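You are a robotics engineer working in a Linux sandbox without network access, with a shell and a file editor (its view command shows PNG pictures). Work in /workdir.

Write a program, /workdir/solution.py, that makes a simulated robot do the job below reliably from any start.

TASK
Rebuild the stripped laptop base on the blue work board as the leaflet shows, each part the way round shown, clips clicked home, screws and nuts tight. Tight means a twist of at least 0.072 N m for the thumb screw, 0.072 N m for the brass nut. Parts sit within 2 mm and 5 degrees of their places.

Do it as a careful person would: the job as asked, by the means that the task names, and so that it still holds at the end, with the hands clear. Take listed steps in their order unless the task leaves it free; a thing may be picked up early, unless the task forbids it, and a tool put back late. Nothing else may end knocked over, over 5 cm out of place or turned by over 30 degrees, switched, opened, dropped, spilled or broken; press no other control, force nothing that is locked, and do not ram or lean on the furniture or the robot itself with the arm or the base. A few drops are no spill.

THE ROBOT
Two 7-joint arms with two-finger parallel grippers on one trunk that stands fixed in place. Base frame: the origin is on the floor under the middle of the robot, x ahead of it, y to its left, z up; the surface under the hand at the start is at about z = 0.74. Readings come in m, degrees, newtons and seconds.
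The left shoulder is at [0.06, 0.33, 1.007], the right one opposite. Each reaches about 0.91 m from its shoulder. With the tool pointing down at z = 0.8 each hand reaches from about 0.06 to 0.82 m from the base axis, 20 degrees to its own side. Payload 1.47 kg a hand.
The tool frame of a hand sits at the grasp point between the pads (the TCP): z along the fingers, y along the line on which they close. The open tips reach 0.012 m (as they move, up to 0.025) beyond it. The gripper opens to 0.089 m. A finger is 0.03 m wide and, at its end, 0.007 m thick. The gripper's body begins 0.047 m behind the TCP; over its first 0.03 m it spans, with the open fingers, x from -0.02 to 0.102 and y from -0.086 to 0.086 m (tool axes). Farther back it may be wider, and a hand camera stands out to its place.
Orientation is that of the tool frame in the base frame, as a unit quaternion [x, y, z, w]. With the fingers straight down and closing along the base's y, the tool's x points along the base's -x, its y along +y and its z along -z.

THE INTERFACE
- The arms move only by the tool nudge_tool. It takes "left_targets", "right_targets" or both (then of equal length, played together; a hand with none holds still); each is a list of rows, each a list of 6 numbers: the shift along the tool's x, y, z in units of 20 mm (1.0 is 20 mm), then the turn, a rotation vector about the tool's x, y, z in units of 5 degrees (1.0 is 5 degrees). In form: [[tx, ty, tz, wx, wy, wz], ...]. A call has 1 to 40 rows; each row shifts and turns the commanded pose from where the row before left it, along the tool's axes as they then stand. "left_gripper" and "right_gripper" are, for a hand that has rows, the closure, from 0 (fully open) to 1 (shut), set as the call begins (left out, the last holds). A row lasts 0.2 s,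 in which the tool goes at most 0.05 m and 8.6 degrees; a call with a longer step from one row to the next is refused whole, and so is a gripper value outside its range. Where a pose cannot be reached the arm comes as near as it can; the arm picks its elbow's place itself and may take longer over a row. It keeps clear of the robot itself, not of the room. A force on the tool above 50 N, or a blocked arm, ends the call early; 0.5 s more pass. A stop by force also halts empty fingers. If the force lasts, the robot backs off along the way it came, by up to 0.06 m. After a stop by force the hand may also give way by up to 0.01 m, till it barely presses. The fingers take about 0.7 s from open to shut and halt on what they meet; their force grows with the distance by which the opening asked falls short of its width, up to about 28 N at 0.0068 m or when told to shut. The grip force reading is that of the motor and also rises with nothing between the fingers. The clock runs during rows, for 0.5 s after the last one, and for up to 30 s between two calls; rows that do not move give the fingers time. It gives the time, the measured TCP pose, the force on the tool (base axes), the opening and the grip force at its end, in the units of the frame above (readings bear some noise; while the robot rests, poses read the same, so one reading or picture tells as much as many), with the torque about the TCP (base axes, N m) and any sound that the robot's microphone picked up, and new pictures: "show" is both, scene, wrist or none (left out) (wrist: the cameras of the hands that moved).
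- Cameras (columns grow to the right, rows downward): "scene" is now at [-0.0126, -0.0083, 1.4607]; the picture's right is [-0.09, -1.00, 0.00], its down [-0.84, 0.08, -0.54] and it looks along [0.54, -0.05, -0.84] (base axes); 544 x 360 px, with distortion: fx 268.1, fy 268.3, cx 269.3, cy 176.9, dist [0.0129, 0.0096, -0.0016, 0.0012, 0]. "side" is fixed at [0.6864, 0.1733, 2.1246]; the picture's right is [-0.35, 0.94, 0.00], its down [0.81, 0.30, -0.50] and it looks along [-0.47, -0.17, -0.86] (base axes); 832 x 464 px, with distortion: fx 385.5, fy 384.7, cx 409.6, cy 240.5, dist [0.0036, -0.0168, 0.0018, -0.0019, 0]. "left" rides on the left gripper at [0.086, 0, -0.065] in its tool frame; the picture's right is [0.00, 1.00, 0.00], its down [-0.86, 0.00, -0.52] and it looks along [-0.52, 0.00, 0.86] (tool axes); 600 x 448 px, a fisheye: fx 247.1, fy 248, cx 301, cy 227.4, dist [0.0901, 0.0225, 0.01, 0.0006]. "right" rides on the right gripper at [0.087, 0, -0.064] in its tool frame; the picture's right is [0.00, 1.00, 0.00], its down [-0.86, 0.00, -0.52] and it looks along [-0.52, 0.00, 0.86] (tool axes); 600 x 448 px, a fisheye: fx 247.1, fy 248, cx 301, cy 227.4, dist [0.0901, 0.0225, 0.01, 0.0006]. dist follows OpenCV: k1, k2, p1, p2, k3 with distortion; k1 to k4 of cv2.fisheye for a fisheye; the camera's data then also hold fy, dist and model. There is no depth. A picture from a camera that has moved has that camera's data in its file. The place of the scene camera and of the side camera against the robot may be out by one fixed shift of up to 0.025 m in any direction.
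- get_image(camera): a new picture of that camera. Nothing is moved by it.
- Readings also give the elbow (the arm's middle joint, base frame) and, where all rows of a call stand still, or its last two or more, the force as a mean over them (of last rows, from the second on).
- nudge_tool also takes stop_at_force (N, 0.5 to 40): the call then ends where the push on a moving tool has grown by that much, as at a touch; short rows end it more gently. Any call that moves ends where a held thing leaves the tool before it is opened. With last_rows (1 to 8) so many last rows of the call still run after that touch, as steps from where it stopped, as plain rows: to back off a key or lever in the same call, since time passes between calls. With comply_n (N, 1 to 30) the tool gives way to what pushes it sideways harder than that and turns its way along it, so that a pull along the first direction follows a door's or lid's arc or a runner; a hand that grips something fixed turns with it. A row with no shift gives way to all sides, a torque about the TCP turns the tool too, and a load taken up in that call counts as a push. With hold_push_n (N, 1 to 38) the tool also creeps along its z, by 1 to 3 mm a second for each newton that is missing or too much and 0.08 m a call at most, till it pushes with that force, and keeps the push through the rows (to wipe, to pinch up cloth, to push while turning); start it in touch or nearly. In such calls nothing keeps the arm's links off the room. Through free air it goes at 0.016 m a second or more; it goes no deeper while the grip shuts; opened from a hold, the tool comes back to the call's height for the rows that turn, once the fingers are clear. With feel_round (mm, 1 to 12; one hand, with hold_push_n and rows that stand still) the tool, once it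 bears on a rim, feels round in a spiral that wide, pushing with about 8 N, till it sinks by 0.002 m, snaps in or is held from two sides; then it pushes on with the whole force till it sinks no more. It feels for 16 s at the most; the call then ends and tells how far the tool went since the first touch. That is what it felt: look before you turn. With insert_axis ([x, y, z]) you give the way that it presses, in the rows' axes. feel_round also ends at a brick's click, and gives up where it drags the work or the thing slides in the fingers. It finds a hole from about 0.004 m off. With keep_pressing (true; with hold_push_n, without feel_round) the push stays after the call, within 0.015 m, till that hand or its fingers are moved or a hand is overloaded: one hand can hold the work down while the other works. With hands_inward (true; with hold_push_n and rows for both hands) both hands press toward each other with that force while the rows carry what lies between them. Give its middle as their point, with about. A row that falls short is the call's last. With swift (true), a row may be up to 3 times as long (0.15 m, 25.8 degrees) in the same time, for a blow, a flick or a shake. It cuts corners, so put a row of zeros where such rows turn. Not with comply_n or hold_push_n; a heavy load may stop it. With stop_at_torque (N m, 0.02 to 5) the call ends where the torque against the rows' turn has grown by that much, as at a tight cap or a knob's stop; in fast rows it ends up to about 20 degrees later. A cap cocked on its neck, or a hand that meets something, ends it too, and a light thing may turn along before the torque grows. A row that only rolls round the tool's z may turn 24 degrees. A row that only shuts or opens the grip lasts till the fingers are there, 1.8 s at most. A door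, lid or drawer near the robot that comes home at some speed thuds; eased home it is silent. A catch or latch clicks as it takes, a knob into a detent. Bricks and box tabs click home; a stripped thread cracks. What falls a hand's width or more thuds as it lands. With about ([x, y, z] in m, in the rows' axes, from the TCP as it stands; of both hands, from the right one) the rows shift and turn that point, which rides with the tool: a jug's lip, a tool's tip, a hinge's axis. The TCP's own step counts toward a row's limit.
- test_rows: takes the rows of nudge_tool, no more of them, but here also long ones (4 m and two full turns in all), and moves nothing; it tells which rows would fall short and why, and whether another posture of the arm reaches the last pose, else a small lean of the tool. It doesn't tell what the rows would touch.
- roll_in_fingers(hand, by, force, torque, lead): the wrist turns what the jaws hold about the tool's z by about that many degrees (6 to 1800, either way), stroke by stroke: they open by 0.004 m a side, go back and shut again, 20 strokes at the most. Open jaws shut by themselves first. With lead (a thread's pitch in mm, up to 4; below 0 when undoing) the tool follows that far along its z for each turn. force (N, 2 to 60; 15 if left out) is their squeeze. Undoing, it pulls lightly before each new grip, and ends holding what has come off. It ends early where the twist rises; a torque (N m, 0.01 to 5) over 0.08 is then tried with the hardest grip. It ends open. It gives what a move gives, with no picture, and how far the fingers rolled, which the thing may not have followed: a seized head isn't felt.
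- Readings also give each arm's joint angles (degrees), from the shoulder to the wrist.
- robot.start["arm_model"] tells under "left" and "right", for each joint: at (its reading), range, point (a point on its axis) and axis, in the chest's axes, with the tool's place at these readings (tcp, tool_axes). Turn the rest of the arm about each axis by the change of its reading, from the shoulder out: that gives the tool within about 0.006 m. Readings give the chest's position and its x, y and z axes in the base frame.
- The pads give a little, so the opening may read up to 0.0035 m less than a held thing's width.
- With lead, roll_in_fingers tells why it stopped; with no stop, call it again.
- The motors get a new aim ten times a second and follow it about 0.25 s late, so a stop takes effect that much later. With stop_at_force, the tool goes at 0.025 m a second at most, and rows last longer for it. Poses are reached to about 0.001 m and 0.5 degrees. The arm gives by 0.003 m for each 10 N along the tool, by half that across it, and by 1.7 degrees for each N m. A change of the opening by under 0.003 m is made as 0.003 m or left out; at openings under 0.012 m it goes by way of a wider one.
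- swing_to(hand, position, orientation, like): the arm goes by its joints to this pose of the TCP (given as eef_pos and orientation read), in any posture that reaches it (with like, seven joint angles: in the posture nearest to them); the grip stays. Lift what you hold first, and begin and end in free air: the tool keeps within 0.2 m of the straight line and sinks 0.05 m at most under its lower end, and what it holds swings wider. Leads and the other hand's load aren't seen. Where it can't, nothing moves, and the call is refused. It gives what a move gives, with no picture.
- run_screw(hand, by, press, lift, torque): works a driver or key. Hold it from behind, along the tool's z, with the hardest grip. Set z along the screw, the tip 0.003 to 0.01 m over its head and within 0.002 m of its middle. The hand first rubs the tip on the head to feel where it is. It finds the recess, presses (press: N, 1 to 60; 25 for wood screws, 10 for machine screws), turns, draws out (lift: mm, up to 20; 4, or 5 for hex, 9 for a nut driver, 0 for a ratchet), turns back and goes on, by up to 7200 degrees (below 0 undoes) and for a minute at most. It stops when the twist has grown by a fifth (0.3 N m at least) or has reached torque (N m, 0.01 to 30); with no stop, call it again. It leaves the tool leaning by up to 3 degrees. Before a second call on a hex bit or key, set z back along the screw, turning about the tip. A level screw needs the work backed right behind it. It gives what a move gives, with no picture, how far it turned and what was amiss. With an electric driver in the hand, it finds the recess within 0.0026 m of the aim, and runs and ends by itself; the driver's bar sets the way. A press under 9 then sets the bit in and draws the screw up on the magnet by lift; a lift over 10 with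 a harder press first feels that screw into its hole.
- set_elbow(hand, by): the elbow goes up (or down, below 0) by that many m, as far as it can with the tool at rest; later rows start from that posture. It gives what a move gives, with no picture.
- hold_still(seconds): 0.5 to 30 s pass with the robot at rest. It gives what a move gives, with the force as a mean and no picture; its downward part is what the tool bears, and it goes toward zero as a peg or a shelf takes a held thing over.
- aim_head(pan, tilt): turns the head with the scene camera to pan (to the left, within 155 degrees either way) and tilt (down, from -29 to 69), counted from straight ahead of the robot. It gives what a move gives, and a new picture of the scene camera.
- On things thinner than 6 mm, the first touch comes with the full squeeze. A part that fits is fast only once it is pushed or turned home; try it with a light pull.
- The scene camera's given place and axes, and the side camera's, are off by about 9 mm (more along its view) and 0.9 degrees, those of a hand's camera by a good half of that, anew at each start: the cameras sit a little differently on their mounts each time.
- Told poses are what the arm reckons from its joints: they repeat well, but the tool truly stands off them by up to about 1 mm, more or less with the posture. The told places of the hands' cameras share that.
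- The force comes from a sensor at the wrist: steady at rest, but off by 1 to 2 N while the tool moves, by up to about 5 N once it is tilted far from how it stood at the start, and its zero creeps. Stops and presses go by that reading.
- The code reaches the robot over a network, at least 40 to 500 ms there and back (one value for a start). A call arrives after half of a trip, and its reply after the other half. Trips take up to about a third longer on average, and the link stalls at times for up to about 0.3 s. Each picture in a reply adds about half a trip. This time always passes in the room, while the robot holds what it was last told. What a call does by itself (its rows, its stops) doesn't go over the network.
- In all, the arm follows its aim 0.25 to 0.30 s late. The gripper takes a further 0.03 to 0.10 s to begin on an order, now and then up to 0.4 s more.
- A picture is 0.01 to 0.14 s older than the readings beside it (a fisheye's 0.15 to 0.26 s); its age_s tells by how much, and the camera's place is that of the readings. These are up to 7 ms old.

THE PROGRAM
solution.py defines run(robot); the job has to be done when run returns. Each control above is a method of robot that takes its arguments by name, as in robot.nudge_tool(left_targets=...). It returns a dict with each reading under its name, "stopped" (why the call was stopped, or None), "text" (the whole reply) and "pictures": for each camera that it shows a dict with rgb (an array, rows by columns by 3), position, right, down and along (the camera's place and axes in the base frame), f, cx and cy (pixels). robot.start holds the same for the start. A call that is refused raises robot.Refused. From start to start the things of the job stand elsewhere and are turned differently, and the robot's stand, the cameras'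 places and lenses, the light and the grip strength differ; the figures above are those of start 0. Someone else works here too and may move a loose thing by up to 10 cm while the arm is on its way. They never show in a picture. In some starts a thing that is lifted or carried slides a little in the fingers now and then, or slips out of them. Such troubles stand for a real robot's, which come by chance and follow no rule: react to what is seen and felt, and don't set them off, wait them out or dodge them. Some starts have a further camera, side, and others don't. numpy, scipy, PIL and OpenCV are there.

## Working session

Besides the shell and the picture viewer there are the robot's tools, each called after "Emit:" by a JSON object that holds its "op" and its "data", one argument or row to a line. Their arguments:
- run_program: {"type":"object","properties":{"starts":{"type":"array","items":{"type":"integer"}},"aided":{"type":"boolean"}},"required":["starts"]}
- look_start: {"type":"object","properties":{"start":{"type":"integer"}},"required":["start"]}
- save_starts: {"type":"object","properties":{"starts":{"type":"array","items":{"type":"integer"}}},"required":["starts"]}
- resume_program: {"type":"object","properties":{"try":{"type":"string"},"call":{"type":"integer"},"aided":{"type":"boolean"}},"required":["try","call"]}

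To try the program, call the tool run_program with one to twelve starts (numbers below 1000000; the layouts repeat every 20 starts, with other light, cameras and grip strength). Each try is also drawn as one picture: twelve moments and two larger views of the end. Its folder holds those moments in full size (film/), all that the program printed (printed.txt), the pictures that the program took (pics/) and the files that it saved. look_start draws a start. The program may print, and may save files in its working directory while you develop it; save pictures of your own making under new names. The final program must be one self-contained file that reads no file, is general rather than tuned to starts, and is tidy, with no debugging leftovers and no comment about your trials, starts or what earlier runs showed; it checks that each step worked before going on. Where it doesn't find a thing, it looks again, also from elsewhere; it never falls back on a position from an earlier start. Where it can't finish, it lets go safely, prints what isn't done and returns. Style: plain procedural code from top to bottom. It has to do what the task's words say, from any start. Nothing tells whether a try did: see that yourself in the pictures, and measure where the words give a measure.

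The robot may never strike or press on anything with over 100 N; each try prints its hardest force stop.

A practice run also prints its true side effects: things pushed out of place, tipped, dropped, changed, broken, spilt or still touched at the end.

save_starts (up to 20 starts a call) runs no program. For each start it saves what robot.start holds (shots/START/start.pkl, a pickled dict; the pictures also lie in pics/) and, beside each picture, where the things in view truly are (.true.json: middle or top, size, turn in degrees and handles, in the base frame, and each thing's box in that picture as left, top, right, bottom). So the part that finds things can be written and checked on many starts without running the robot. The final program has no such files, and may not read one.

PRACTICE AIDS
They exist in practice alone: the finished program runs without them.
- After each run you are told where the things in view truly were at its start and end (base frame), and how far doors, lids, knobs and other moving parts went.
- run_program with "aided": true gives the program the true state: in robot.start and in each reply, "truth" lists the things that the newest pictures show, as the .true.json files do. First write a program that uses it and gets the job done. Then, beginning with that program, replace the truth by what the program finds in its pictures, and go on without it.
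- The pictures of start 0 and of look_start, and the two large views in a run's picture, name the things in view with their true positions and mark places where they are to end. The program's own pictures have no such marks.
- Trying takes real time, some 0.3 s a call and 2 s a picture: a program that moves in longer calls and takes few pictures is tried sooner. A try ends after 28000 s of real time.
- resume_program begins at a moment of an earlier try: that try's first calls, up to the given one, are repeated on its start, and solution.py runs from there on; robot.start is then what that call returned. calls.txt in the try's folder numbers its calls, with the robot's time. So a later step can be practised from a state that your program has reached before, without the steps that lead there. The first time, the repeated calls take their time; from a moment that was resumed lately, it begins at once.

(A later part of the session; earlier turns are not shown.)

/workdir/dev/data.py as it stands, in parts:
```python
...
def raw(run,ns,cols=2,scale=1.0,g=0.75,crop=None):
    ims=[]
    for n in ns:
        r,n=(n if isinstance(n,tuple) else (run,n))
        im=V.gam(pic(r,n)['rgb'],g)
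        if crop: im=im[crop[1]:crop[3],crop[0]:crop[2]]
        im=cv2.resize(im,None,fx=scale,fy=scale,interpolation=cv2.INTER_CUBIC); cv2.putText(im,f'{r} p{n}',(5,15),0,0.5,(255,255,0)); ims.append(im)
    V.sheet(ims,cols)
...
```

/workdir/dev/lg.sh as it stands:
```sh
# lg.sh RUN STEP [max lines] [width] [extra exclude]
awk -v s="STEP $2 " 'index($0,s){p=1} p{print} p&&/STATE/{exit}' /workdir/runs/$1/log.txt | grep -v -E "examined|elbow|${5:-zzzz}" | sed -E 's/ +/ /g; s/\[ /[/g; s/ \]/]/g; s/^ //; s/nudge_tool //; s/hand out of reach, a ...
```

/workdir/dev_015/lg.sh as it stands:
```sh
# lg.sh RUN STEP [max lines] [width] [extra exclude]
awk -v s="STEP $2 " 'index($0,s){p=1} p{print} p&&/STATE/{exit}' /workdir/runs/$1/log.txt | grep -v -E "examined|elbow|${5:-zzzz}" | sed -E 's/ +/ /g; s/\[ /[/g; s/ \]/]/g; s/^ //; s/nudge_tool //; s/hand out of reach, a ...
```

```bash
cd /workdir/dev; for r in 128 132 133; do echo == $r; sh lg.sh 016_start$r 16 45 130 "in hand|preload|pinched" | cut -d' ' -f1,2,4-; done
```

```text
== 128
297 p091 STEP 16 cell
302 p093 plan left put [[-0. 3. 25.19] r[127.3 127.3 -0.]] 29 0.16 False False
304 p094 plan left put [[0. 3. 25.19] r[-127.3 -127.3 0.]] 29 0.09 False False
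306 p094 down -0.00 [0.79 -0.2 0.] 28.80 [0.3 0.4 0.4]
308 p094 shut [[-0.51 0.16 0.19] r[0.1 -0.3 0.2]] 20.10 [0.4 0.4 0.2] 17.6
312 p095 DROPPED cell [-97.69 7.63 20.6]
312 p095 LOST cell [[443.13 77.88 771.43] r[-0.2 0. 18.7]] 28.80
315 p096 change [435.95 101.18 756.88] 0.72
320 p098 plan left put [[-0. 3. 25.19] r[127.3 127.3 -0.]] 29 0.11 False False
322 p099 plan left put [[-0. 3. 25.19] r[127.3 127.3 0.]] 29 0.11 False False
324 p099 down -0.32 [0.04 -0.01 0.32] 28.80 [0.5 0.4 0.3]
326 p099 shut [[0.05 0.31 -0.52] r[0. -0. 0.2]] 19.50 [0.5 0.3 0.2] 17.5
330 p100 DROPPED cell [-77.78 -59.75 22.04]
330 p100 LOST cell [[463.24 10.55 772.73] r[-0. -0. 0.8]] 27.60
333 p101 change [452.26 44.94 752.76] 0.75
337 p103 plan right move [[-1.51 1.15 26.81] r[176.6 -0.4 -15.9]] 29.17 30.96 False False
339 p104 plan right move [[-1.57 1.04 26.85] r[176.9 -0.3 -15.7]] 29.16 30.97 False False
341 p104 down 1.37 [0.05 0.08 -1.37] 29.70 [0.1 -0.2 1.1]
343 p104 shut [[0.15 -0.08 1.77] r[-0.1 0.1 -0.1]] 11.70 [-0.4 -0.1 1.1] 0.1
349 p106 plan right move [[-11.26 -6.5 26.79] r[-173.9 -46.6 0.]] 29.11 41.58 False False
351 p107 plan right move [[-7.22 -4.02 28.14] r[170.3 45.6 -15.7]] 29.12 33.75 False False
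353 p107 down 1.26 [0.09 0.11 -1.26] 28.80 [-0.2 0.3 0.8]
355 p107 shut [[-0.03 -0.2 1.55] r[0.1 0. -0.2]] 12.00 [-0.5 -0.2 0.8] 0.1
362 p109 plan left put [[0. 3. 25.19] r[127.3 -127.3 -0.]] 26 44.85 False True
364 p110 plan left put [[0. 3. 25.19] r[-127.3 127.3 0.]] 26 43.00 False True
368 p110 drag -1.05 [-0. -12. 0.] [0.5 -0.1 2.3]
369 p110 dragged [0.09 -10.59 1.3] [0.5 3. 5.2]
375 p112 plan right put [[-0. 3. 25.19] r[-127.3 127.3 0.]] 29 35.65 False True
377 p113 plan right put [[0. 3. 25.19] r[-127.3 127.3 0.]] 29 36.10 False True
379 p113 down 3.46 [0.2 -0.45 -3.46] 28.80 [-0.3 -0.2 1.3]
384 p115 plan right move [[-11.26 -6.5 26.79] r[173.9 46.6 -0.]] 29.11 41.63 False False
386 p116 plan right move [[-11.26 -6.5 26.79] r[173.9 46.6 -0.]] 29.11 41.05 False False
388 p116 down 1.80 [0.35 -0.05 -1.8] 28.80 [-0.8 -1.1 3.3]
390 p116 shut [[-0.39 0.27 2.19] r[-0. -0.4 0.]] 11.10 [-0.5 -0.4 4.4] 0.7
397 p118 plan left put [[0. 3. 25.19] r[-127.3 127.3 -0.]] 26 41.77 False True
399 p119 plan left put [[0. 3. 25.19] r[127.3 -127.3 0.]] 26 40.97 False True
403 p119 drag -1.17 [-3.11 11.59 0.] [0.9 0. 3.5]
404 p119 dragged [-2.22 9.03 1.5] [0.6 -1.3 5.2]
410 p121 plan right put [[0. 3. 25.19] r[-127.3 127.3 0.]] 29 36.25 False True
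412 p122 plan right put [[0. 3. 25.19] r[127.3 -127.3 0.]] 29 35.99 False True
414 p122 TIME LIMIT
== 132
179 p049 STEP 16 cell
184 p051 plan left put [[0. 3. 25.19] r[-127.3 127.3 0.]] 29 0.24 False False
186 p052 plan left put [[-0. 3. 25.19] r[-127.3 127.3 0.]] 29 0.16 False False
188 p052 down -0.12 [0.74 -0.71 0.12] 28.80 [0. 0. 0.3]
190 p052 shut [[-0.38 0.78 -0.32] r[0.1 -0.3 -0.1]] 20.20 [0. 0.1 0.4] 28.1
194 p053 DROPPED cell [-68.09 -13.47 21.51]
194 p053 LOST cell [[470.97 55.34 771.92] r[0.1 0.1 9.2]] 28.80
197 p054 change [456.31 91.03 752.39] 0.56
201 p056 plan right move [[-10. 0. 26.79] r[180. -0. -0.]] 29.11 30.84 False False
203 p057 plan right move [[0. -0. 26.79] r[-180. 0. 0.]] 29.11 29.35 False False
205 p058 plan right move [[0. -0. 26.79] r[-180. 0. 0.]] 29.11 29.35 False False
207 p058 down 0.55 [-0.48 -0.71 -0.55] 28.80 [0.2 -0.3 1.3]
209 p058 shut [[-0.95 0.57 0.88] r[-0.2 0. -0.1]] 12.20 [-0.7 0.2 3.6] 0.9
215 p060 plan right move [[-11.26 6.5 26.79] r[173.9 -46.6 0.]] 29.11 31.29 False False
217 p061 plan right move [[-11.26 6.5 26.79] r[173.9 -46.6 0.]] 29.11 31.30 False False
219 p061 down 1.16 [0.55 -0.24 -1.16] 29.20 [-0.4 -0.5 2.9]
221 p061 shut [[-1.01 0.24 1.46] r[-0.1 -0.2 0.1]] 13.00 [-0.1 -0.8 4.1] 0.9
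227 p063 plan right move [[-10. 0. 26.79] r[180. -0. 0.]] 29.11 37.84 False False
229 p064 plan right move [[-4.95 0.86 27.49] r[177.1 -0.3 -17.8]] 29.16 37.91 False False
233 p064 drag -1.93 [0. 24. 0.] [0.3 0.8 2.3]
234 p064 dragged [0.33 21.7 -4.1] [-1.8 -3.9 5.]
239 p066 plan right move [[-17.99 0.21 23.11] r[178.4 0.1 19.2]] 29.11 30.79 False False
241 p067 plan right move [[-4.96 0.37 27.52] r[178.3 -0.1 -17.8]] 29.14 30.60 False False
243 p068 plan right move [[-4.96 0.48 27.52] r[178. -0.2 -17.8]] 29.14 30.68 False False
245 p068 down 1.44 [1.22 0.4 -1.44] 28.80 [0.8 0.1 2.2]
247 p068 shut [[-0.41 -0.52 1.53] r[0. -0.1 0.]] 11.90 [-0.7 -0.4 3.7] 0.0
253 p070 plan right move [[-8.66 5. 26.79] r[173.9 -46.6 -0.]] 29.11 30.85 False False
255 p071 plan right move [[-5.2 3. 26.79] r[173.9 -46.6 -0.]] 29.11 30.25 False False
257 p071 down 1.40 [0.32 -0.74 -1.4] 29.50 [-0.1 0.3 1.1]
259 p071 shut [[0.7 2.38 2.29] r[-0.2 0. 0.2]] 13.00 [0.7 3. 0.9] 1.4
266 p073 plan left put [[0. 3. 25.19] r[127.3 -127.3 -0.]] 29 42.95 False True
268 p074 plan left put [[0. 3. 25.19] r[127.3 -127.3 0.]] 29 41.95 False True
272 p074 drag -0.58 [0. 18. 0.] [0.4 0. 3.6]
273 p074 dragged [1.88 15.72 1.3] [-0.1 -1.3 5.]
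279 p076 plan right put [[0. 3. 25.19] r[127.3 -127.3 -0.]] 26 35.56 False True
281 p077 plan right move [[-13. 0. 26.79] r[180. -0. 0.]] 29.11 33.59 False False
283 p078 plan right put [[0. 3. 25.19] r[127.3 -127.3 -0.]] 29 35.18 False True
285 p079 plan right move [[-13. 0. 26.79] r[180. 0. -0.]] 29.11 34.32 False False
288 p079 down 1.89 [-0.46 -0.63 -1.89] 29.50 [-0.4 0. 0.6]
290 p079 shut [[-0.23 0.51 2.09] r[-0.1 -0. 0.]] 11.50 [-0.5 0. 0.2] 0.1
296 p081 plan right put [[0. 3. 25.19] r[-127.3 127.3 -0.]] 29 34.99 False True
298 p082 plan right put [[0. 3. 25.19] r[-127.3 127.3 0.]] 29 34.93 False True
302 p082 drag -0.96 [-3.11 11.59 0.] [-0.1 0.5 2.8]
303 p082 dragged [-2.22 9.76 1.3] [0.6 -1.4 4.2]
308 p084 plan right put [[0. 3. 25.19] r[127.3 127.3 -0.]] 23.50 5.60 False False
== 133
159 p050 STEP 16 cell
164 p052 plan right put [[0. 3. 25.19] r[127.3 -127.3 -0.]] 29 0.14 False False
166 p053 plan right put [[0. 3. 25.19] r[127.3 -127.3 -0.]] 29 0.07 False False
168 p053 down 0.36 [-0.12 -0.5 -0.36] 28.80 [-0.4 0.3 -0.3]
170 p053 shut [[0.12 0.5 0.36] r[-0.1 -0.2 0.3]] 19.90 [-0.3 0.5 -0.1] 22.1
174 p054 DROPPED cell [-89.85 39.23 22.09]
174 p054 LOST cell [[350.53 -40.31 772.04] r[0.1 0.1 18.6]] 28.80
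177 p055 change [336.2 -2.15 756.07] 0.73
182 p057 plan right move [[-13.69 -0.34 20.97] r[-176.1 0.3 -32.]] 29.17 29.71 False False
184 p058 plan right move [[-13.7 -0.4 20.96] r[-176. 0.3 -32.]] 29.18 29.00 False False
186 p058 down 1.12 [-0.26 -0.2 -1.12] 28.80 [0.1 -0.1 -0.6]
188 p058 shut [[0.53 -0.21 1.54] r[-0. 0. 0.]] 19.90 [-0.7 -0.5 1.4] 22.3
192 p059 laid [0.65 0.02 7.37] [-0.8 1. 0.]
198 p061 plan right put [[-0. 3. 26.31] r[-127.3 127.3 -0.]] 29 1.72 True False
200 p062 plan right move [[2.92 -3.57 24.73] r[-167.1 44.2 13.8]] 29.29 29.65 True False
202 p062 down 0.01 [-0.37 -0.71 -0.01] 29.50 [-0.7 0.2 0.1]
206 p062 shut [[0.45 -0.43 0.3] r[0.1 0.1 0.1]] 19.90 [-2.8 0.1 4.2] 28.3
210 p063 laid [-0.11 -0.16 3.58] [0. 0.2 0.5]
216 p065 plan right put [[-0. 3. 25.77] r[-127.3 127.3 -0.]] 29 0.90 True False
218 p066 plan right move [[0.82 -4.37 23.9] r[-148.4 85.1 10.9]] 29.28 29.16 True False
220 p066 down -0.09 [-0.39 -0.92 0.09] 29.50 [0. -0.2 0.4]
224 p066 shut [[0.26 -0.68 0.1] r[0. 0. 0.3]] 19.90 [-2.1 2. 6.] 22.0
228 p067 laid [0.21 -0.17 4.75] [0. 0.2 0.8]
234 p069 plan right put [[0. 3. 26.11] r[127.3 -127.3 0.]] 29 1.72 True False
236 p070 plan right put [[0. 3. 25.69] r[127.3 -127.3 -0.]] 29 0.77 True False
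238 p070 down -0.10 [-0.05 -0.24 0.1] 29.50 [0. 0.1 0.3]
242 p070 shut [[0.27 -1.04 0.1] r[0. 0. 0.2]] 19.70 [-1.7 1.9 5.9] 22.1
248 p073 slip 0.14 0.15 [-1.76 0.16 1.83] [-0.07 -2.02 0.]
248 p073 host mainboard [-0.77 -0.86 0.68] [-0.07 -0.03 -0.14] 0.39
249 p073 touch [[0.87 0.02 3.26] r[0.1 0.2 -0.1]] [0.2 0.3 0.1] [-0.03 0.02 -0.01] 19.70
254 p075 host mainboard [0.31 0.28 0.4] [0. -0.03 0.06] 0.46
254 p075 CHECK cell [[0.13 -0.01 0.98] r[-5.1 -0.2 -0.2]] 0.76 5.47 
256 p075 !! heard: snap
256 p075 pressed 26 [0.04 -0.33 -0.39] [-0.1 0.3 1.5]
257 p075 STATE 16 real 1733
```

```bash
cd /workdir/dev; sh lg.sh 016_start124 1 75 130 "in hand|preload|pinched" | cut -d' ' -f1,2,4-; sh lg.sh 016_start133 17 40 130 "in hand|preload|pinched" | cut -d' ' -f1,2,4-
```

```text
297 p089 STEP 1 speaker
301 p091 plan left put [[0. 0. 30.99] r[127.3 -127.3 0.]] 25 2.52 False False
303 p092 plan left put [[0. 0. 30.99] r[-127.3 -127.3 -0.]] 25 2.31 False False
305 p092 down -0.48 [0.03 -0.12 0.48] 25.00 [0.7 0. 0.2]
306 p092 shut [[0.04 0.19 -0.38] r[0.2 -0. 0.2]] 16.00 [0.4 0.1 0.1] 21.0
310 p093 DROPPED speaker [-113.87 100.93 19.14]
310 p093 LOST speaker [[325.71 171.8 770.29] r[0.1 0. -12.1]] 24.20
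312 p094 change [314.64 208.81 749.52] 0.70
312 p094 UNWIND 0 [[147.72 133.69 -116.95] r[0.1 -0.3 0.1]] [125.5 -35.6 -78.7 127.4 -38.4 66.5 67.]
326 p100 plan left move [[-18.6 -0. 5.46] r[-0. 90. 0.]] 79.00 29.31 False False
328 p101 plan left move [[-18.6 -0. 5.46] r[-0. 90. 0.]] 79.00 29.23 False False
330 p101 down 0.29 [0.09 0.08 -0.29] 78.80 [0.8 -0.2 -0.3]
331 p101 shut [[-0.09 -0.18 0.39] r[-0.1 0.1 -0.1]] 69.80 [1. -0.3 0.] 27.3
335 p102 laid [-0.29 -0.18 0.3] [0.8 0.2 -0.3]
349 p108 plan left hand over [[-13.1 0. -6.77] r[0. 90. -0.]] 79.00 2.48 False False
351 p109 plan left hand over [[-13.1 0. -6.77] r[0. 90. -0.]] 79.00 0.00 False False
353 p109 down 0.46 [0.23 -0.26 -0.46] 78.80 [0.3 -0.6 -0.1]
354 p109 shut [[-0.44 -0.11 0.76] r[-0. 0.1 0.3]] 69.80 [0.8 -0.2 0.1] 27.2
360 p111 offered [0.28 -0.08 -0.64] 0.84 [[-47.13 -1.64 -30.18] r[-0.7 0.4 0.]]
362 p112 offered [-0.55 -0.1 -1.15] 0.78 [[-0.63 -0.39 -20.92] r[0.4 0.2 -0.1]]
364 p112 down 0.08 [-0.43 -0.6 -0.08] 56.60 [0. 1. 0.5]
365 p112 shut [[0.46 0.51 0.3] r[0.3 -0. 0.3]] 48.00 [0.4 0.6 0.4] 27.1
373 p113 !! stopped in row 9 (right hand): the held thing left the tool; 
373 p113 LOST speaker [[382.27 -280.41 778.07] r[-0. 0.1 -92.6]] 39.80
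376 p114 change [258.37 331.3 749.58] 0.49
380 p116 change [395.94 -259.93 749.31] 0.27
382 p117 plan left put [[0. 7. 30.99] r[-127.3 -127.3 0.]] 25 1.80 False False
384 p118 plan left put [[0. 0. 30.99] r[127.3 -127.3 -0.]] 22 2.04 False False
386 p118 down -0.88 [-0.56 0.55 0.88] 21.80 [0.8 -0.1 0.]
387 p118 shut [[-0.36 0.06 -0.88] r[-0.1 0.1 0.1]] 16.00 [0.9 0. 0.1] 20.6
393 p121 host base [-0.11 -0.28 -0.3] [0.07 -0.02 -0.01] 0.68
394 p121 touch [[-0.31 -0.33 0.81] r[-0.1 0. -0.]] [0. 1.8 3.] [0.03 0.16 0.01] 16.00
399 p122 TIME LIMIT
257 p075 STEP 17 radio card
261 p077 plan right put [[0. 0. 24.87] r[-180. 0. 0.]] 39 0.10 False False
263 p078 plan right put [[0. 0. 24.87] r[-180. 0. -0.]] 39 0.00 False False
265 p078 down -0.06 [-0.05 -0.01 0.06] 38.90 [-0.1 0.3 -0.3]
267 p078 shut [[0.05 0.01 -0.06] r[0.1 -0.1 -0.1]] 30.00 [-0.4 0.4 -0.1] 21.7
271 p079 DROPPED radio card [-101.16 -83.82 24.15]
271 p079 LOST radio card [[338.89 -163.85 774.9] r[0.3 0.1 0.2]] 37.90
273 p080 change [311.31 -189.67 749.71] 0.44
277 p082 plan right move [[-0. 6. 25.62] r[127.3 127.3 0.]] 30.50 37.96 True False
279 p083 plan right move [[-0. 6. 25.48] r[127.3 127.3 0.]] 30.50 36.75 True False
281 p083 down 1.01 [-0.08 -0.14 -1.01] 30.70 [-1.1 0.2 1.]
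285 p083 shut [[-0.53 -1.44 2.01] r[-0.4 0.1 -0.2]] 17.50 [-2.4 -0.1 9.6] 1.0
292 p085 plan left put [[-0. 0. 25.47] r[180. -0. 0.]] 39 42.29 True True
294 p086 plan left put [[-0. 0. 25.97] r[-180. 0. 0.]] 39 43.03 True True
298 p086 drag -1.02 [-60. 0. 0.] [0.2 -1.2 2.]
299 p086 dragged [-55.58 0.81 -1.5] [5.4 2.2 5.8]
302 p086 UNWIND 1 [[-1.35 -2.13 4.53] r[-0.2 -0.2 -0.1]] [10.9 -30. 9. 175.7 7.6 34. -77.1]
308 p088 plan right move [[-0. 6. 26.13] r[127.3 127.3 -0.]] 30.50 37.78 True False
310 p089 plan right move [[-0. 6. 25.79] r[127.3 127.3 0.]] 30.50 37.27 True False
312 p089 down 0.80 [0.04 -0.07 -0.8] 30.70 [0. 0.3 0.1]
316 p089 shut [[-0.54 0.56 2.2] r[0.2 -0.1 0.3]] 18.50 [-1.9 0.1 9.3] 1.4
322 p091 plan right put [[-0. 0. 25.18] r[180. -0. 0.]] 39 46.43 True True
324 p092 plan right put [[-0. 0. 24.93] r[180. -0. 0.]] 39 45.00 True True
328 p092 drag -1.77 [-60. 0. 0.] [0.5 1. 4.1]
329 p092 dragged [-57.09 2.59 -1.4] [3.4 -1. 4.2]
334 p094 plan right put [[-0. -0. 25.6] r[180. -0. -0.]] 39 44.94 True True
336 p095 plan right put [[0. 0. 25.02] r[-180. 0. 0.]] 39 43.09 True True
338 p095 down 4.07 [1.15 0.72 -4.07] 38.90 [0.2 -1. 1.1]
343 p097 plan right put [[-0. 0. 25.08] r[-180. 0. 0.]] 36 50.54 True True
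345 p098 plan right put [[-0. 0. 25.27] r[180. -0. -0.]] 33.50 50.53 True True
349 p098 drag -1.43 [-60. 0. 0.] [1.3 1.6 2.]
350 p098 dragged [-59.14 1.66 -1.31] [3.9 -1.3 5.9]
355 p100 plan right put [[-0. -0. 24.93] r[-180. 0. -0.]] 39 51.93 True True
357 p101 plan right put [[0. -0. 24.89] r[-180. 0. -0.]] 39 50.84 True True
359 p101 down 7.26 [0.49 0.77 -7.26] 38.40 [-0.3 -0.7 0.9]
364 p103 plan right put [[-0. 0. 25.13] r[-180. 0. 0.]] 33.50 57.28 True True
366 p104 plan right put [[0. -0. 24.68] r[180. -0. 0.]] 33.50 56.88 True True
370 p104 drag -1.82 [-60. 0. 0.] [0.1 -1.8 4.8]
371 p104 dragged [-57.3 1.52 -1.6] [3.8 -1.3 4.2]
376 p106 plan right move [[0. -0. 25.64] r[-127.3 -127.3 -0.]] 33.00 33.88 True False
```

```bash
cd /workdir/dev; cat > t.py <<'E'
from data import *
raw('016_start133',[81,87,93,99,105,106],3,0.8)
E
python t.py; grep -E "examined" ../runs/016_start133/log.txt | tail -22 | awk '{print $2,$6,$7,$8,$9,$10,$11,$12,$13,$14,$15}' | sed -n '1~3p'
```

```text
p069 2 6.06 0.78 [[ 410.56 -288.6 751.71] r[161.7 -46.4 5.3]]
p078 card 2 4.49 0.70 [[ 285.37 -218.13 755.86] r[ 0.4
p085 card 2 4.62 0.78 [[ 313.16 -190.32 747.17] r[ 0.8
p089 card 3 4.24 0.74 [[ 310.96 -191.02 747.48] r[ 2.9
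p094 card 2 4.28 0.76 [[ 308.94 -190.58 748.01] r[ 4.
p098 card 3 4.37 0.74 [[ 308.74 -190.84 747.45] r[ 0.7
p103 card 2 4.90 0.81 [[ 304.64 -190.83 747.77] r[-0.7 1.6
p107 card 3 4.19 0.70 [[ 301.93 -190.59 747.85] r[ 2.4
```

View /tmp/a.png

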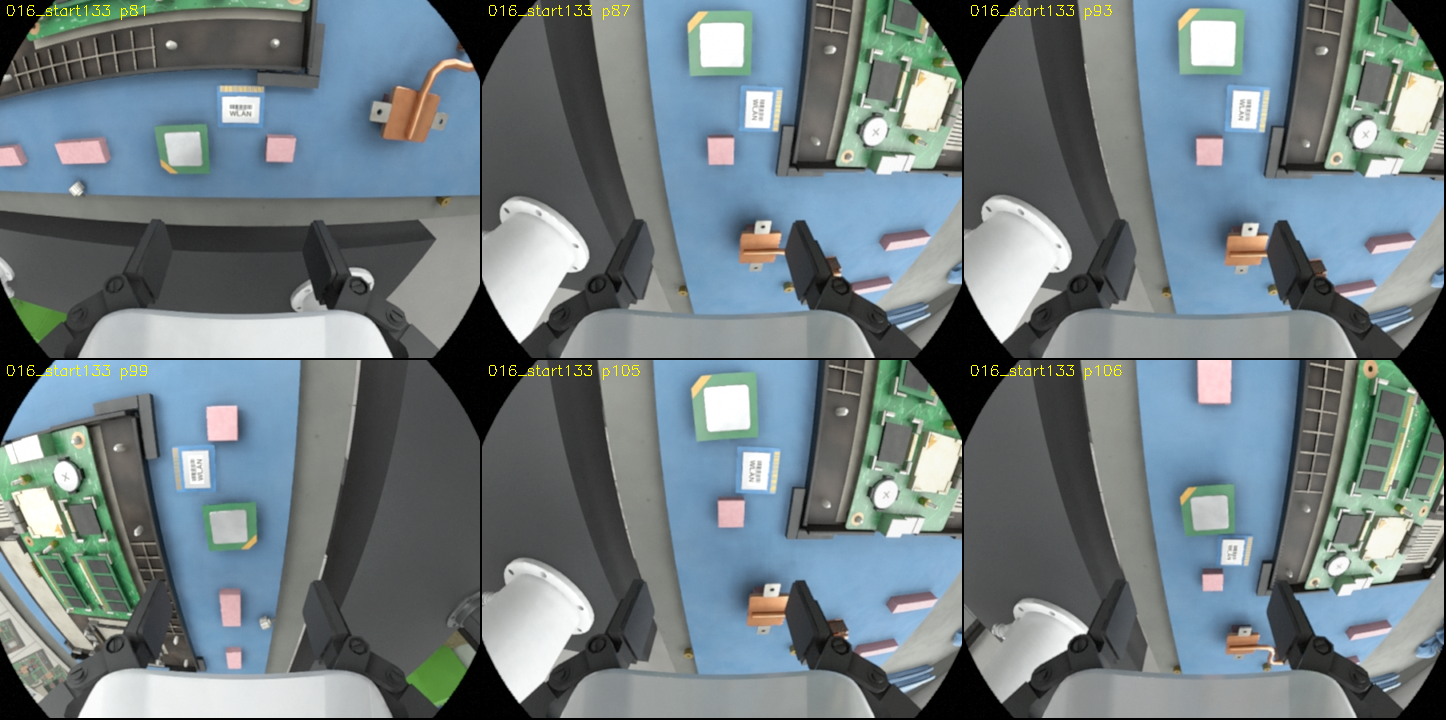

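```bash
cd /workdir/dev; cut -c1-200 devhead.py | grep -v "^SPOTS" | head -150; cat z_run.py; head -30 tfall.py | cut -c1-220
```

```text
import pickle, time, traceback, zlib, base64
np.set_printoptions(precision=2, suppress=True, linewidth=200)
DEV = {"calls": 0, "pics": 0, "t0": time.time(), "keys": set()}
def show(x):
    if isinstance(x, np.ndarray) and x.shape == (4, 4): return f"[{x[:3,3]} r{rotation_of(x).round(1)}]"
    if isinstance(x, (float, np.floating)): return f"{x:.2f}"
    return str(x)
def note(*items):
    with open("log.txt", "a") as f: f.write(f"{DEV['calls']:4d} p{DEV['pics']:03d} {world['readings']['time']:6.1f} " + " ".join(show(x) for x in items) + "\n")
_ask = ask
def ask(control, **arguments):
    DEV["calls"] += 1
    if time.time() - DEV["t0"] > LIMIT: note("TIME LIMIT"); raise TimeoutError("dev time limit")
    reply = _ask(control, **arguments)
    with open("replies.txt", "a") as f: f.write(f"#{DEV['calls']} {control} { {k: (len(v) if 'targets' in k else v) for k, v in arguments.items()} }\n{reply['text']}\n")
    if "truth" in reply: DEV["truth"] = reply["truth"]
    odd = [l for l in reply["text"].splitlines() if not l.startswith(("time", "left_", "right_", "chest", "head pan", "left joints", "right joints", "taken")) and "as much as was asked" not in l and l
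    if odd and control != "get_image": note("   !!", control, " | ".join(odd)[:300])
    return reply
_look = look
def look(camera):
    view = _look(camera)
    DEV["pics"] += 1
    keep = {k: v for k, v in view.items() if k not in ("picture", "tones", "usual")}
    keep["png"] = cv2.imencode(".png", view["picture"].astype(np.uint8))[1]
    keep["things"] = world.get("things"); keep["truth"] = DEV.pop("truth", None); DEV["last"] = keep["truth"]; keep["gap"] = gap_of(camera) if camera in HANDS else 0
    pickle.dump(keep, open(f"p{DEV['pics']:03d}.pkl", "wb"))
    return view
def save_state(tag):
    pickle.dump({**{k: v for k, v in world.items() if k not in ("robot", "rays", "readings")}, "dev": dict(DEV), "arm_model": world["readings"]["arm_model"]}, open(f"state_{tag}.pkl", "wb"))
    note("STATE", tag, "real", round(time.time() - DEV["t0"]))
def begin(robot, state=None):
    world.update(robot=robot, readings=dict(robot.start), mounts={}, rays={}, aims={}, failed=[], upset=False, snapped=False, slipped=False)
    if state:
        state = pickle.loads(zlib.decompress(base64.b64decode(state)))
        DEV.update(state.pop("dev"), t0=time.time()); world["readings"].setdefault("arm_model", state.pop("arm_model")); world.update(state)
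def layout(robot):
    things = robot.start.get("truth") or []
    things = things["things"] if isinstance(things, dict) else things
    seen = [np.array(t["centre"][:2]) * 1000 for t in things]
    costs = [sum(min(30, min(math.dist(p, q) for q in SPOTS[L])) for p in seen) for L in range(20)]
    note("LAYOUT", int(np.argmin(costs)), np.sort(costs)[:3], len(seen))
    return int(np.argmin(costs))
_bring = bring
def bring(thing, plan, pose):
    rng = DEV.setdefault("rng", np.random.default_rng(int(abs(thing["pose"][0, 3]) * 1000)))
    hand = plan["hand"]
    if DEV.get("drops", 0) < 1 or tilt_of(pose @ DOWN) > 20 or plan["purpose"] != "put": return _bring(thing, plan, pose)
    DEV["drops"] -= 1
    move({hand: [aim_of(hand) @ shift(0, 0, -12)]}, stride=4)
    if not still_held(thing, plan): return False
    if wound_up(hand) or flipped(hand): unwind(hand)
    stops = skimming(pose, thing, plan)
    inside = [i for i, s in enumerate(stops) if np.all(np.abs((inverse(world["base"]["pose"]) @ s)[:2, 3]) < [120, 165])] or [len(stops) - 1]
    k = max(int(rng.choice(inside)) - 1, 1)
    move({hand: stops[:k]}, stride=25)
    move({hand: stops[k:k + 2] or stops[-1:]}, {hand: min(plan["width"] + 8, FULL_GAP)}, stride=12, rest=1)
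    note("DROPPED", thing["name"], (inverse(world["base"]["pose"]) @ tool_pose(hand) @ plan["grip"])[:3, 3])
    return still_held(thing, plan)
_do_step = do_step
def do_step(step):
    DEV["drops"] = int(DEV.get("p", 0))
    return _do_step(step)
def fake_flip(i):
    """Turns a part over by the hand-over, to practise on it."""
    step = STEPS[i]; name = step[0]; note("FLIP", name); world.update(upset=False, failed=[])
    thing = next_part(step, iter(())); plan = approach(thing, seat_of(step))
    if plan is None: return
    corners = corners_of(SHAPES[name]); top = corners[:, 2].max() + corners[:, 2].min()
    F = shift(0, 0, top) @ turn("x", 180); keep = SHAPES[name]
    SHAPES[name] = [dict(s, corners=carry(F, s["corners"]), middle=carry(F, s["middle"]), normals=s["normals"] @ F[:3, :3].T, limits=s["limits"] + (s["normals"] @ F[:3, :3].T) @ F[:3, 3],
        edges=[(carry(F, e[0]), carry(F, e[1]), F[:3, :3] @ e[2], F[:3, :3] @ e[3], e[4]) for e in s["edges"]]) for s in keep]
    try:
        thing["pose"] = thing["pose"] @ F
        plan = plan_grasp(thing, seat_of(step), [plan["hand"]]); hand = plan["hand"]
        note("flip plan", plan["purpose"], plan["held"], plan["cost"])
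        travel(hand, plan["tool"] @ shift(0, 0, -19), plan["gap"], height=62)
        if plan["purpose"] == "hand over": move_part(thing, step, plan)
    finally:
        SHAPES[name] = keep; thing["pose"] = thing["pose"] @ F
    DEV["upset"] = True; save_state(f"flip{i}")
_next_part = next_part
def next_part(step, leads):
    if DEV.pop("upset", None): world["upset"] = True
    return _next_part(step, leads)
def show_underside(i):
    step = STEPS[i]; thing = next_part(step, iter(())); plan = approach(thing, seat_of(step)); note("SHOW", step[0])
    if plan and take(thing, plan):
        giver = plan["hand"]; taker = other_hand(giver)
        if bring(thing, plan, shift(430, 0, level_of_board() + 190) @ turn("z", 90 * side_of(giver)) @ DOWN @ turn("y", 90)):
            travel(taker, tool_pose(giver) @ shift(0, 0, 90) @ turn("x", 180) @ shift(-45, 0, 0), FULL_GAP); look(taker); park(taker)
            lay_down(thing, plan, seat_of(step))
def pinch_trials(i, variants):
    step = STEPS[i]; seat = world["base"]["pose"]; world.update(upset=False, failed=[])
    thing = next_part(step, iter(()))
    for preload, squeezes in variants:
        DEV.update(preload=preload, squeezes=squeezes); world["failed"] = []; thing.update(fumbles=0, misses=0)
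        plan = approach(thing, seat)
        if plan is None: note("TRIAL lost"); return
        ok = take(thing, plan)
        if ok: lay_down(thing, plan, seat)
        kept = ok and not thing.pop("lost", False)
        note("TRIAL", step[0], preload, squeezes, "grounded", plan["grounded"], "took", ok, "kept", kept)
        thing["fallen"] = not kept
    DEV.pop("preload"); DEV.pop("squeezes")
def measure_twist(hand, point, offset):
    set_gap(hand, 16.5); stay(hand, 2); f0, m0 = reading(hand, "force"), reading(hand, "moment")
    set_gap(hand, 10); out = []
    for angle in (0, 3, 3):
        play({hand: [aim_of(hand)] + [aim_of(hand) @ shift(-offset, 0, 0) @ turn("z", angle * k / 2) @ shift(offset, 0, 0) for k in (1, 2)]})
        f, m = reading(hand, "force") - f0, reading(hand, "moment") - m0
        out.append((m[2], (m + np.cross((tool_pose(hand)[:3, 3] - point) / 1000, f))[2]))
    note("TWIST", np.ravel(out) * 100)
def measure_by_rolling(hand, point, height):
    if DEV.get("edge") and height < 6.6:
        point = set_round_head(hand, point - [0, 0, 0.5], 200, 19); roll(hand, point, 200, 19)
        for torque in (0.08, 0.12): ask("roll_in_fingers", hand=hand, by=120, force=25, torque=torque, lead=0.05)
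        let_go_of_head(hand)
_tighten = tighten
def tighten(step, hand):
    if DEV.get("loose"): return True
    return _tighten(step, hand)
TRUE_NAMES = {'speaker':'laptop speaker','mainboard':'laptop mainboard'}
def true_place(name, pose):
    things = DEV.get("last") or []
    things = things["things"] if isinstance(things, dict) else things
    near = [t for t in things if name in t["name"] and "base" not in t["name"]]
    if not near: return ""
    t = min(near, key=lambda t: math.dist(np.array(t["centre"]) * 1000, pose[:3, 3]))
    o = OFFS[world["layout"]]
    return f"TRUE {np.array(t['centre']) * 1000 - [490 + o[0], -80 + o[1], 751]} yaw {t.get('yaw')} tilt {t.get('tilt')}"
OFFS={0:(0,0),1:(-50,100),11:(-50,100),2:(100,50),3:(100,200),4:(-50,150),5:(50,150),8:(50,150),12:(50,150),6:(0,200),18:(0,200),7:(100,150),9:(50,50),10:(100,100),15:(100,100),17:(100,100),13:(-50,0)
def run(robot):
    world.update(robot=robot, readings=dict(robot.start), mounts={}, rays={}, aims={}, failed=[], upset=False, snapped=False, slipped=False)
    steps = list(STEPS)
    if take_stock():
        while steps and do_step(steps[0]):
            steps.pop(0)
    if "board" in world:
        for hand in HANDS:
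            park(hand)
    print("Not done: " + ", ".join(step[0] for step in steps) if steps else "All parts are fitted.")
from data import *
core.note=lambda *a:None
D=pickle.load(open('drops.pkl','rb'))
def setup(i):
    d=D[i]; run=d['run']; name=d['name']; vs=[pic(run,n) for n in d['pics']]
    views=vs[:1]
    for v in vs[1:]:
        if len(views)<2 and math.dist(v['pose'][:3,3],views[0]['pose'][:3,3])>25: views.append(v)
    setw(run,vs[0]); world.update(upset=True,failed=[],aims={})
    for t in world['things']:
        if t['name']=='memory': t.pop('solids',None)
    c=np.array(d['truth']['centre'])*1000
    loose=[t for t in world['things'] if t['name']==name and not t.get('fitted')]
    if loose:
        me=min(loose,key=lambda t:min(math.dist(t['pose'][:2,3],d['lost'][:2]),math.dist(t['pose'][:2,3],c[:2])))
        world['things']=all_but(me)
    for v in views: v['blockers']=v['blockers'][:1]
    p=c+np.random.default_rng(i).normal(0,3,3); p[2]=highest_near(p[None],built(),2)[0]+2
    thing={'name':name,'pose':shift(*p-skin(name)[0].mean(0)*[1,1,0]),'fallen':True,'rating':2}; world['things'].append(thing); account_for(views,thing)
    return d,name,views,c,thing
def err(d,name,pose):
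    c=np.array(d['truth']['centre'])*1000
    t=tilt_of(pose)-d['truth']['tilt']
    return np.linalg.norm(box_middle(name,pose)-c),abs(t)
if __name__=='__main__':
    out={}
    for i in eval(sys.argv[1]):
        d,name,views,c,thing=setup(i); t0=time.time()
        b=examine(thing,views); e=err(d,name,b['pose']); out[i]=b
        ok=e[0]<3.5 and e[1]<9
```

```bash
cd /workdir/dev; cat p4_robot.py
```

```text
# ---------------------------------------------------------------- moving the hands

HANDS = ("left", "right")
DOWN = np.diag([-1.0, 1.0, -1.0, 1.0])
FULL_GAP = 88.8
REACH = 712.0

world = {}


def ask(control, **arguments):
    """Makes a call and keeps its readings. A call that is refused counts as stopped."""
    try:
        reply = getattr(world["robot"], control)(**arguments)
    except world["robot"].Refused as refusal:
        reply = {**world["robot"].hold_still(seconds=0.5), "stopped": "refused", "text": f"stopped: {refusal}"}
    world["readings"].update(reply)
    world["snapped"] |= bool(re.search("heard:.*(snap|click)", reply["text"]))
    world["slipped"] |= "left the tool" in reply["text"]
    world["aims"].pop(arguments.get("hand"), None)
    return reply


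def side_of(hand):
    return 1 if hand == "left" else -1


def other_hand(hand):
    return HANDS[1 - HANDS.index(hand)]


def reading(hand, name):
    return np.array(world["readings"][f"{hand}_{name}"], float)


def tool_pose(hand):
    pose = shift(*1000 * reading(hand, "eef_pos"))
    pose[:3, :3] = Rotation.from_quat(reading(hand, "orientation")).as_matrix()
    return pose


def gap_of(hand):
    return 1000 * float(reading(hand, "finger_gap"))


def tip_length(gap):
    """How far the fingertips reach beyond the tool's point; they swing on an arc as they close."""
    return math.sqrt(54.5 ** 2 - (gap / 2 - 8.5) ** 2) - 29


def fingers(gap, margin=0.0):
    """The two fingers as solids in the tool's frame: pad, backing and link."""
    solids = []
    for half_width, inner, outer, behind, length in ((15, 0, 7, 0, 40), (11, 7, 14, 17, 43), (20, 3, 48, 45, 50)):
        end = tip_length(gap) - behind + margin
        for side in (1, -1):
            y0, y1 = sorted([side * (gap / 2 + inner - margin), side * (gap / 2 + outer + margin)])
            solids.append(box(-half_width - margin, half_width + margin, y0, y1, end - length, end, "black"))
    return solids


def from_shoulder(hand, point):
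    """Distance and bearing of a point from a hand's shoulder, seen from above."""
    x, y = np.array(point[:2]) - 1000 * np.array(world["readings"]["arm_model"][hand]["point"][0][:2])
    return math.hypot(x, y), math.degrees(math.atan2(y, x))


def wrist_angle(hand, pose):
    """The turn of the wrist that a pose needs, from 0 to 360; the wrist cannot pass from one end to the other."""
    return (yaw_of(pose @ DOWN) - from_shoulder(hand, pose[:3, 3])[1]) % 360


def present_wrist_angle(hand):
    joint = reading(hand, "joint angles")[6]
    by_joint = 180 + side_of(hand) * joint
    return by_joint + wrap(wrist_angle(hand, tool_pose(hand)) - by_joint)


def upright(hand, point, wrist):
    """The tool pointing down at a point, with the wrist at the given angle."""
    return shift(*point) @ turn("z", wrist + from_shoulder(hand, point)[1]) @ DOWN


def aim_of(hand):
    """The pose that the motors aim at. Rows count from it, and the tool stands within a millimetre of it."""
    return world["aims"].get(hand, tool_pose(hand))


def aim_after(hand, poses, text):
    """Where the motors aim after a call that was to go through these poses."""
    tool, aim = tool_pose(hand), poses[-1]
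    if "row's line" in text:
        row = min(int(re.search(r"stopped in row (\d+)", text)[1]), len(poses) - 1)
        way = unit((poses[row] - poses[row - 1])[:3, 3])
        aim = shift(*way * (way @ (tool - poses[row])[:3, 3])) @ poses[row]
        return aim if close(aim, tool, 2, 2) else tool
    if "stopped" in text or "out of reach" in text:
        return tool
    if np.linalg.norm(reading(hand, "force")) > 3 or not close(poses[-3:][0], aim, 10, 4):
        return aim if close(aim, tool, 6, 4) else tool
    off = inverse(aim) @ tool
    return aim @ shift(*0.25 * off[:3, 3]) @ spin(0.25 * rotation_of(off)) if close(aim, tool, 1.4, 1.5) else tool


def play(poses, **options):
    """One call: each hand goes from its aim, the first of its poses, through the others, one row for each."""
    for hand, mine in poses.items():
        steps = [inverse(before) @ after for before, after in zip(mine, mine[1:])]
        options[f"{hand}_targets"] = [np.round(np.r_[step[:3, 3] / 20, rotation_of(step) / 5], 6).tolist() for step in steps]
    reply = ask("nudge_tool", **options)
    for hand, mine in poses.items():
        world["aims"][hand] = tool_pose(hand) if "hold_push_n" in options else aim_after(hand, mine, reply["text"])
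    return reply


def poses_through(hand, stops, stride):
    """Poses a row apart that lead from a hand's aim through the given stops, turning the way that its wrist allows."""
    poses, wrist = [aim_of(hand)], present_wrist_angle(hand)
    for stop in stops:
        start = poses[-1]
        yaws = [yaw_of(pose @ DOWN) for pose in (start, stop)]
        leans = [rotation_of(turn("z", -yaw) @ pose @ DOWN) for yaw, pose in zip(yaws, (start, stop))]
        sweep = from_shoulder(hand, stop[:3, 3])[1] - from_shoulder(hand, start[:3, 3])[1]
        twist = wrap(yaws[1] - yaws[0])
        if abs(wrist + twist - sweep - 180) > max(192, abs(wrist - 180) + 8):
            twist -= math.copysign(360, wrist + twist - sweep - 180)
        wrist += twist - sweep
        way = stop[:3, 3] - start[:3, 3]
        count = math.ceil(max(np.linalg.norm(way) / stride, math.hypot(twist, np.linalg.norm(leans[1] - leans[0])) / 8.2, 1))
        for share in np.arange(1, count + 1) / count:
            poses.append(shift(*start[:3, 3] + share * way) @ turn("z", yaws[0] + share * twist)
                         @ spin(leans[0] + share * (leans[1] - leans[0])) @ DOWN)
    return poses


def closure(gap):
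    return float(np.clip(1 - gap / FULL_GAP, 0, 1))


def move(paths, gaps=None, stride=45.0, rest=0, **options):
    """Takes each hand through its list of stops, then rests for some rows. Returns the last reply."""
    poses = {hand: poses_through(hand, stops, stride) for hand, stops in paths.items()}
    count = max(len(mine) for mine in poses.values()) + rest
    poses = {hand: mine + mine[-1:] * (count - len(mine)) for hand, mine in poses.items()}
    options.update({f"{hand}_gripper": closure(gap) for hand, gap in (gaps or {}).items()})
    for first in range(0, count - 1, 40):
        reply = play({hand: mine[first:first + 41] for hand, mine in poses.items()}, **options)
        if reply["stopped"] or "out of reach" in reply["text"]:
            break
    return reply


def stay(hand, rows, **options):
    return play({hand: [aim_of(hand)] * (rows + 1)}, **options)


def set_gap(hand, gap):
    return stay(hand, 1, **{f"{hand}_gripper": closure(gap)})


def advance(hand, pose, force, stride=2.0):
    """Goes toward a pose till it meets a force. Returns how far short of the pose it ended."""
    move({hand: [pose]}, stride=stride, stop_at_force=force)
    return float((pose[:3, 3] - tool_pose(hand)[:3, 3]) @ pose[:3, 2])


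def withdraw(hand, distance, rest=0):
    move({hand: [aim_of(hand) @ shift(0, 0, -distance)]}, stride=8, rest=rest)


def pushed(hand, pose, depth):
    """The aim that presses straight down from a pose; under load the arm also gives outward, away from its shoulder."""
    outward = turn("z", from_shoulder(hand, pose[:3, 3])[1])[:3, 0]
    return shift(*-depth * (0.5 * outward + [0, 0, 1])) @ pose


def roll(hand, point, wrist, gap, offset=0, **options):
    """Sets the fingers, then turns the upright tool about a point, offset from it along its x, till the wrist stands at an angle."""
    first = present_wrist_angle(hand)
    angles = np.linspace(first, wrist, 2 + int(abs(wrist - first) / (8 if offset else 23)))
    poses = [upright(hand, point, angle) @ shift(offset, 0, 0) for angle in angles]
    return play({hand: [aim_of(hand)] * 2 + poses}, **{f"{hand}_gripper": closure(gap)}, **options)


def flipped(hand):
    """Whether the tool points down with the wrist turned over, which leaves it little room to turn."""
    return tilt_of(tool_pose(hand) @ DOWN) < 10 and abs(reading(hand, "joint angles")[4]) > 75


def wound_up(hand):
    """Whether an empty hand points down with the shoulder's joints turned far against each other, near their ends."""
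    joints = reading(hand, "joint angles")
    return tilt_of(tool_pose(hand) @ DOWN) < 10 and reading(hand, "grasp_force") < 5 and max(abs(joints[0] - 10), abs(joints[2])) > 100


def swing(hand, pose, like=None):
    """Goes by the joints to a pose in free air, by default with the elbow above the line from shoulder to hand. Tells whether it could."""
    side = side_of(hand)
    like = like or [-side * from_shoulder(hand, pose[:3, 3])[1], 5, 0, 110, 0, 65, side * (wrist_angle(hand, pose) - 180)]
    orientation = Rotation.from_matrix(pose[:3, :3]).as_quat().tolist()
    return ask("swing_to", hand=hand, position=(pose[:3, 3] / 1000).tolist(), orientation=orientation, like=like)["stopped"] != "refused"
```

```bash
cd /workdir/dev; sed -n 30,60p tfall.py | cut -c1-220; cat > t.py <<'E'
from tfall import *
print([(i,d['name'][:4]) for i,d in enumerate(D) if d['name'] in ('screw','nut','cell')])
E
python t.py; sh lg.sh 016_start120 8 14 150; grep -E "examined screw" ../runs/016_start120/log.txt | head -8 | cut -c1-170
```

```text
        ok=e[0]<3.5 and e[1]<9
        print(i,name[:6],'OK' if ok else f'BAD {len(views)}v T{d["truth"]["tilt"]} {np.round(e,0)}',f"{b['rating']:.1f}",f'{time.time()-t0:.0f}s',flush=True)
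    pickle.dump(out,open(f'fall_{sys.argv[2]}.pkl','wb'))
[(14, 'cell'), (24, 'scre'), (25, 'scre'), (26, 'scre'), (65, 'scre'), (71, 'scre')]
23 p008 43.7 STEP 8 screw
28 p010 53.5 plan left move [[-30.08 0.08 5.7] r[69.4 69.2 69.2]] 16.80 32.36 False False
30 p011 57.4 plan left move [[-30.07 0.38 5.7] r[69.6 68.8 68.8]] 16.80 32.23 False False
32 p011 62.1 down 0.38 [-0.26 -0.13 -0.38] 17.20 [0. 0.1 0.1]
33 p011 63.3 shut [[0.32 0.21 0.58] r[0. -0. -0.1]] 0.00 [0.1 -0.2 0.] 20.9
39 p013 72.6 plan left hand over [[-21.44 -0.48 -10.4] r[-1. 90. 1.]] 18.37 6.78 False False
41 p014 83.5 plan left hand over [[-21.44 -0.27 -10.4] r[-0.6 90. 0.6]] 21.37 4.03 False False
43 p014 88.3 down -0.23 [-0.38 -0.29 0.23] 21.20 [0.3 -0.2 0.2]
44 p014 89.5 shut [[0.38 0.29 -0.13] r[0.1 -0. 0.1]] 12.00 [-0.1 0. 0.] 18.8
45 p015 89.5 in hand [-0.03 -0.07 -0.14] [-0.01 -1.56 0.22]
50 p016 102.4 offered [4.04 -0.36 0.58] 0.81 [[-44.58 1.7 -33.27] r[0. 0.1 -0.2]]
52 p017 104.4 offered [1.09 -0.69 -0.22] 0.71 [[-0.59 -0.5 -20.05] r[0. 0.5 -0.3]]
54 p017 107.7 down 0.15 [0.2 -1.15 -0.15] 20.40 [1.5 1.2 0.5]
55 p017 108.8 shut [[0.18 0.35 0.49] r[0. 0. 0.2]] 12.00 [2. 1.7 0.6] 18.9
  28 p010   53.5 examined screw 1 5.95 0.74 [[283.93 272.02 745.47] r[-108.    32.5  107.7]] level 5.92 [[284.19 272.36 745.52] r[-107.4   33.3  107.2]] [np.float64(3.6),
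  30 p011   57.4 examined screw 2 6.20 0.80 [[283.84 271.8  746.44] r[-109.6   34.4  107.4]] level 6.11 [[283.98 272.17 745.84] r[-108.    33.9  108.6]] [np.float64(3.6),
  39 p013   72.6 examined screw 2 3.98 0.61 [[276.68 278.3  745.81] r[ 23.4  84.4 -25.1]] level 4.08 [[276.64 278.33 746.26] r[ 24.2  87.6 -24.4]] [np.float64(2.6), np.fl
  41 p014   83.5 examined screw 3 3.69 0.51 [[276.4  278.44 745.35] r[ 24.3  83.6 -26. ]] level 3.40 [[276.15 278.52 745.59] r[ 25.1  87.4 -25.2]] [np.float64(2.4), np.fl
 131 p024  308.0 examined screw 2 2.97 0.47 [[424.72 -57.7  764.69] r[  6.6   5.7 -27.6]] level 3.70 [[425.06 -58.45 764.81] r[ -0.    0.  -27.8]] [np.float64(1.6), np.fl
 133 p025  313.6 examined screw 3 3.10 0.47 [[424.7  -58.58 764.47] r[ -4.9   2.5 -31.1]] level 3.43 [[424.88 -58.35 764.64] r[ -0.    0.  -31.3]] [np.float64(1.6), np.fl
 143 p027  333.7 examined screw 2 3.51 0.50 [[424.94 -58.31 764.85] r[ -1.5   4.3 -15.3]] level 3.44 [[425.16 -58.2  764.86] r[ -0.   -0.  -15.3]] [np.float64(1.8), np.fl
 145 p028  339.3 examined screw 3 1.50 0.52 [[425.02 -57.96 764.41] r[  6.1   4.7 -28.4]] level 3.32 [[425.3  -58.28 764.96] r[  0.   -0.  -28.8]] [np.float64(2.0), np.fl
```

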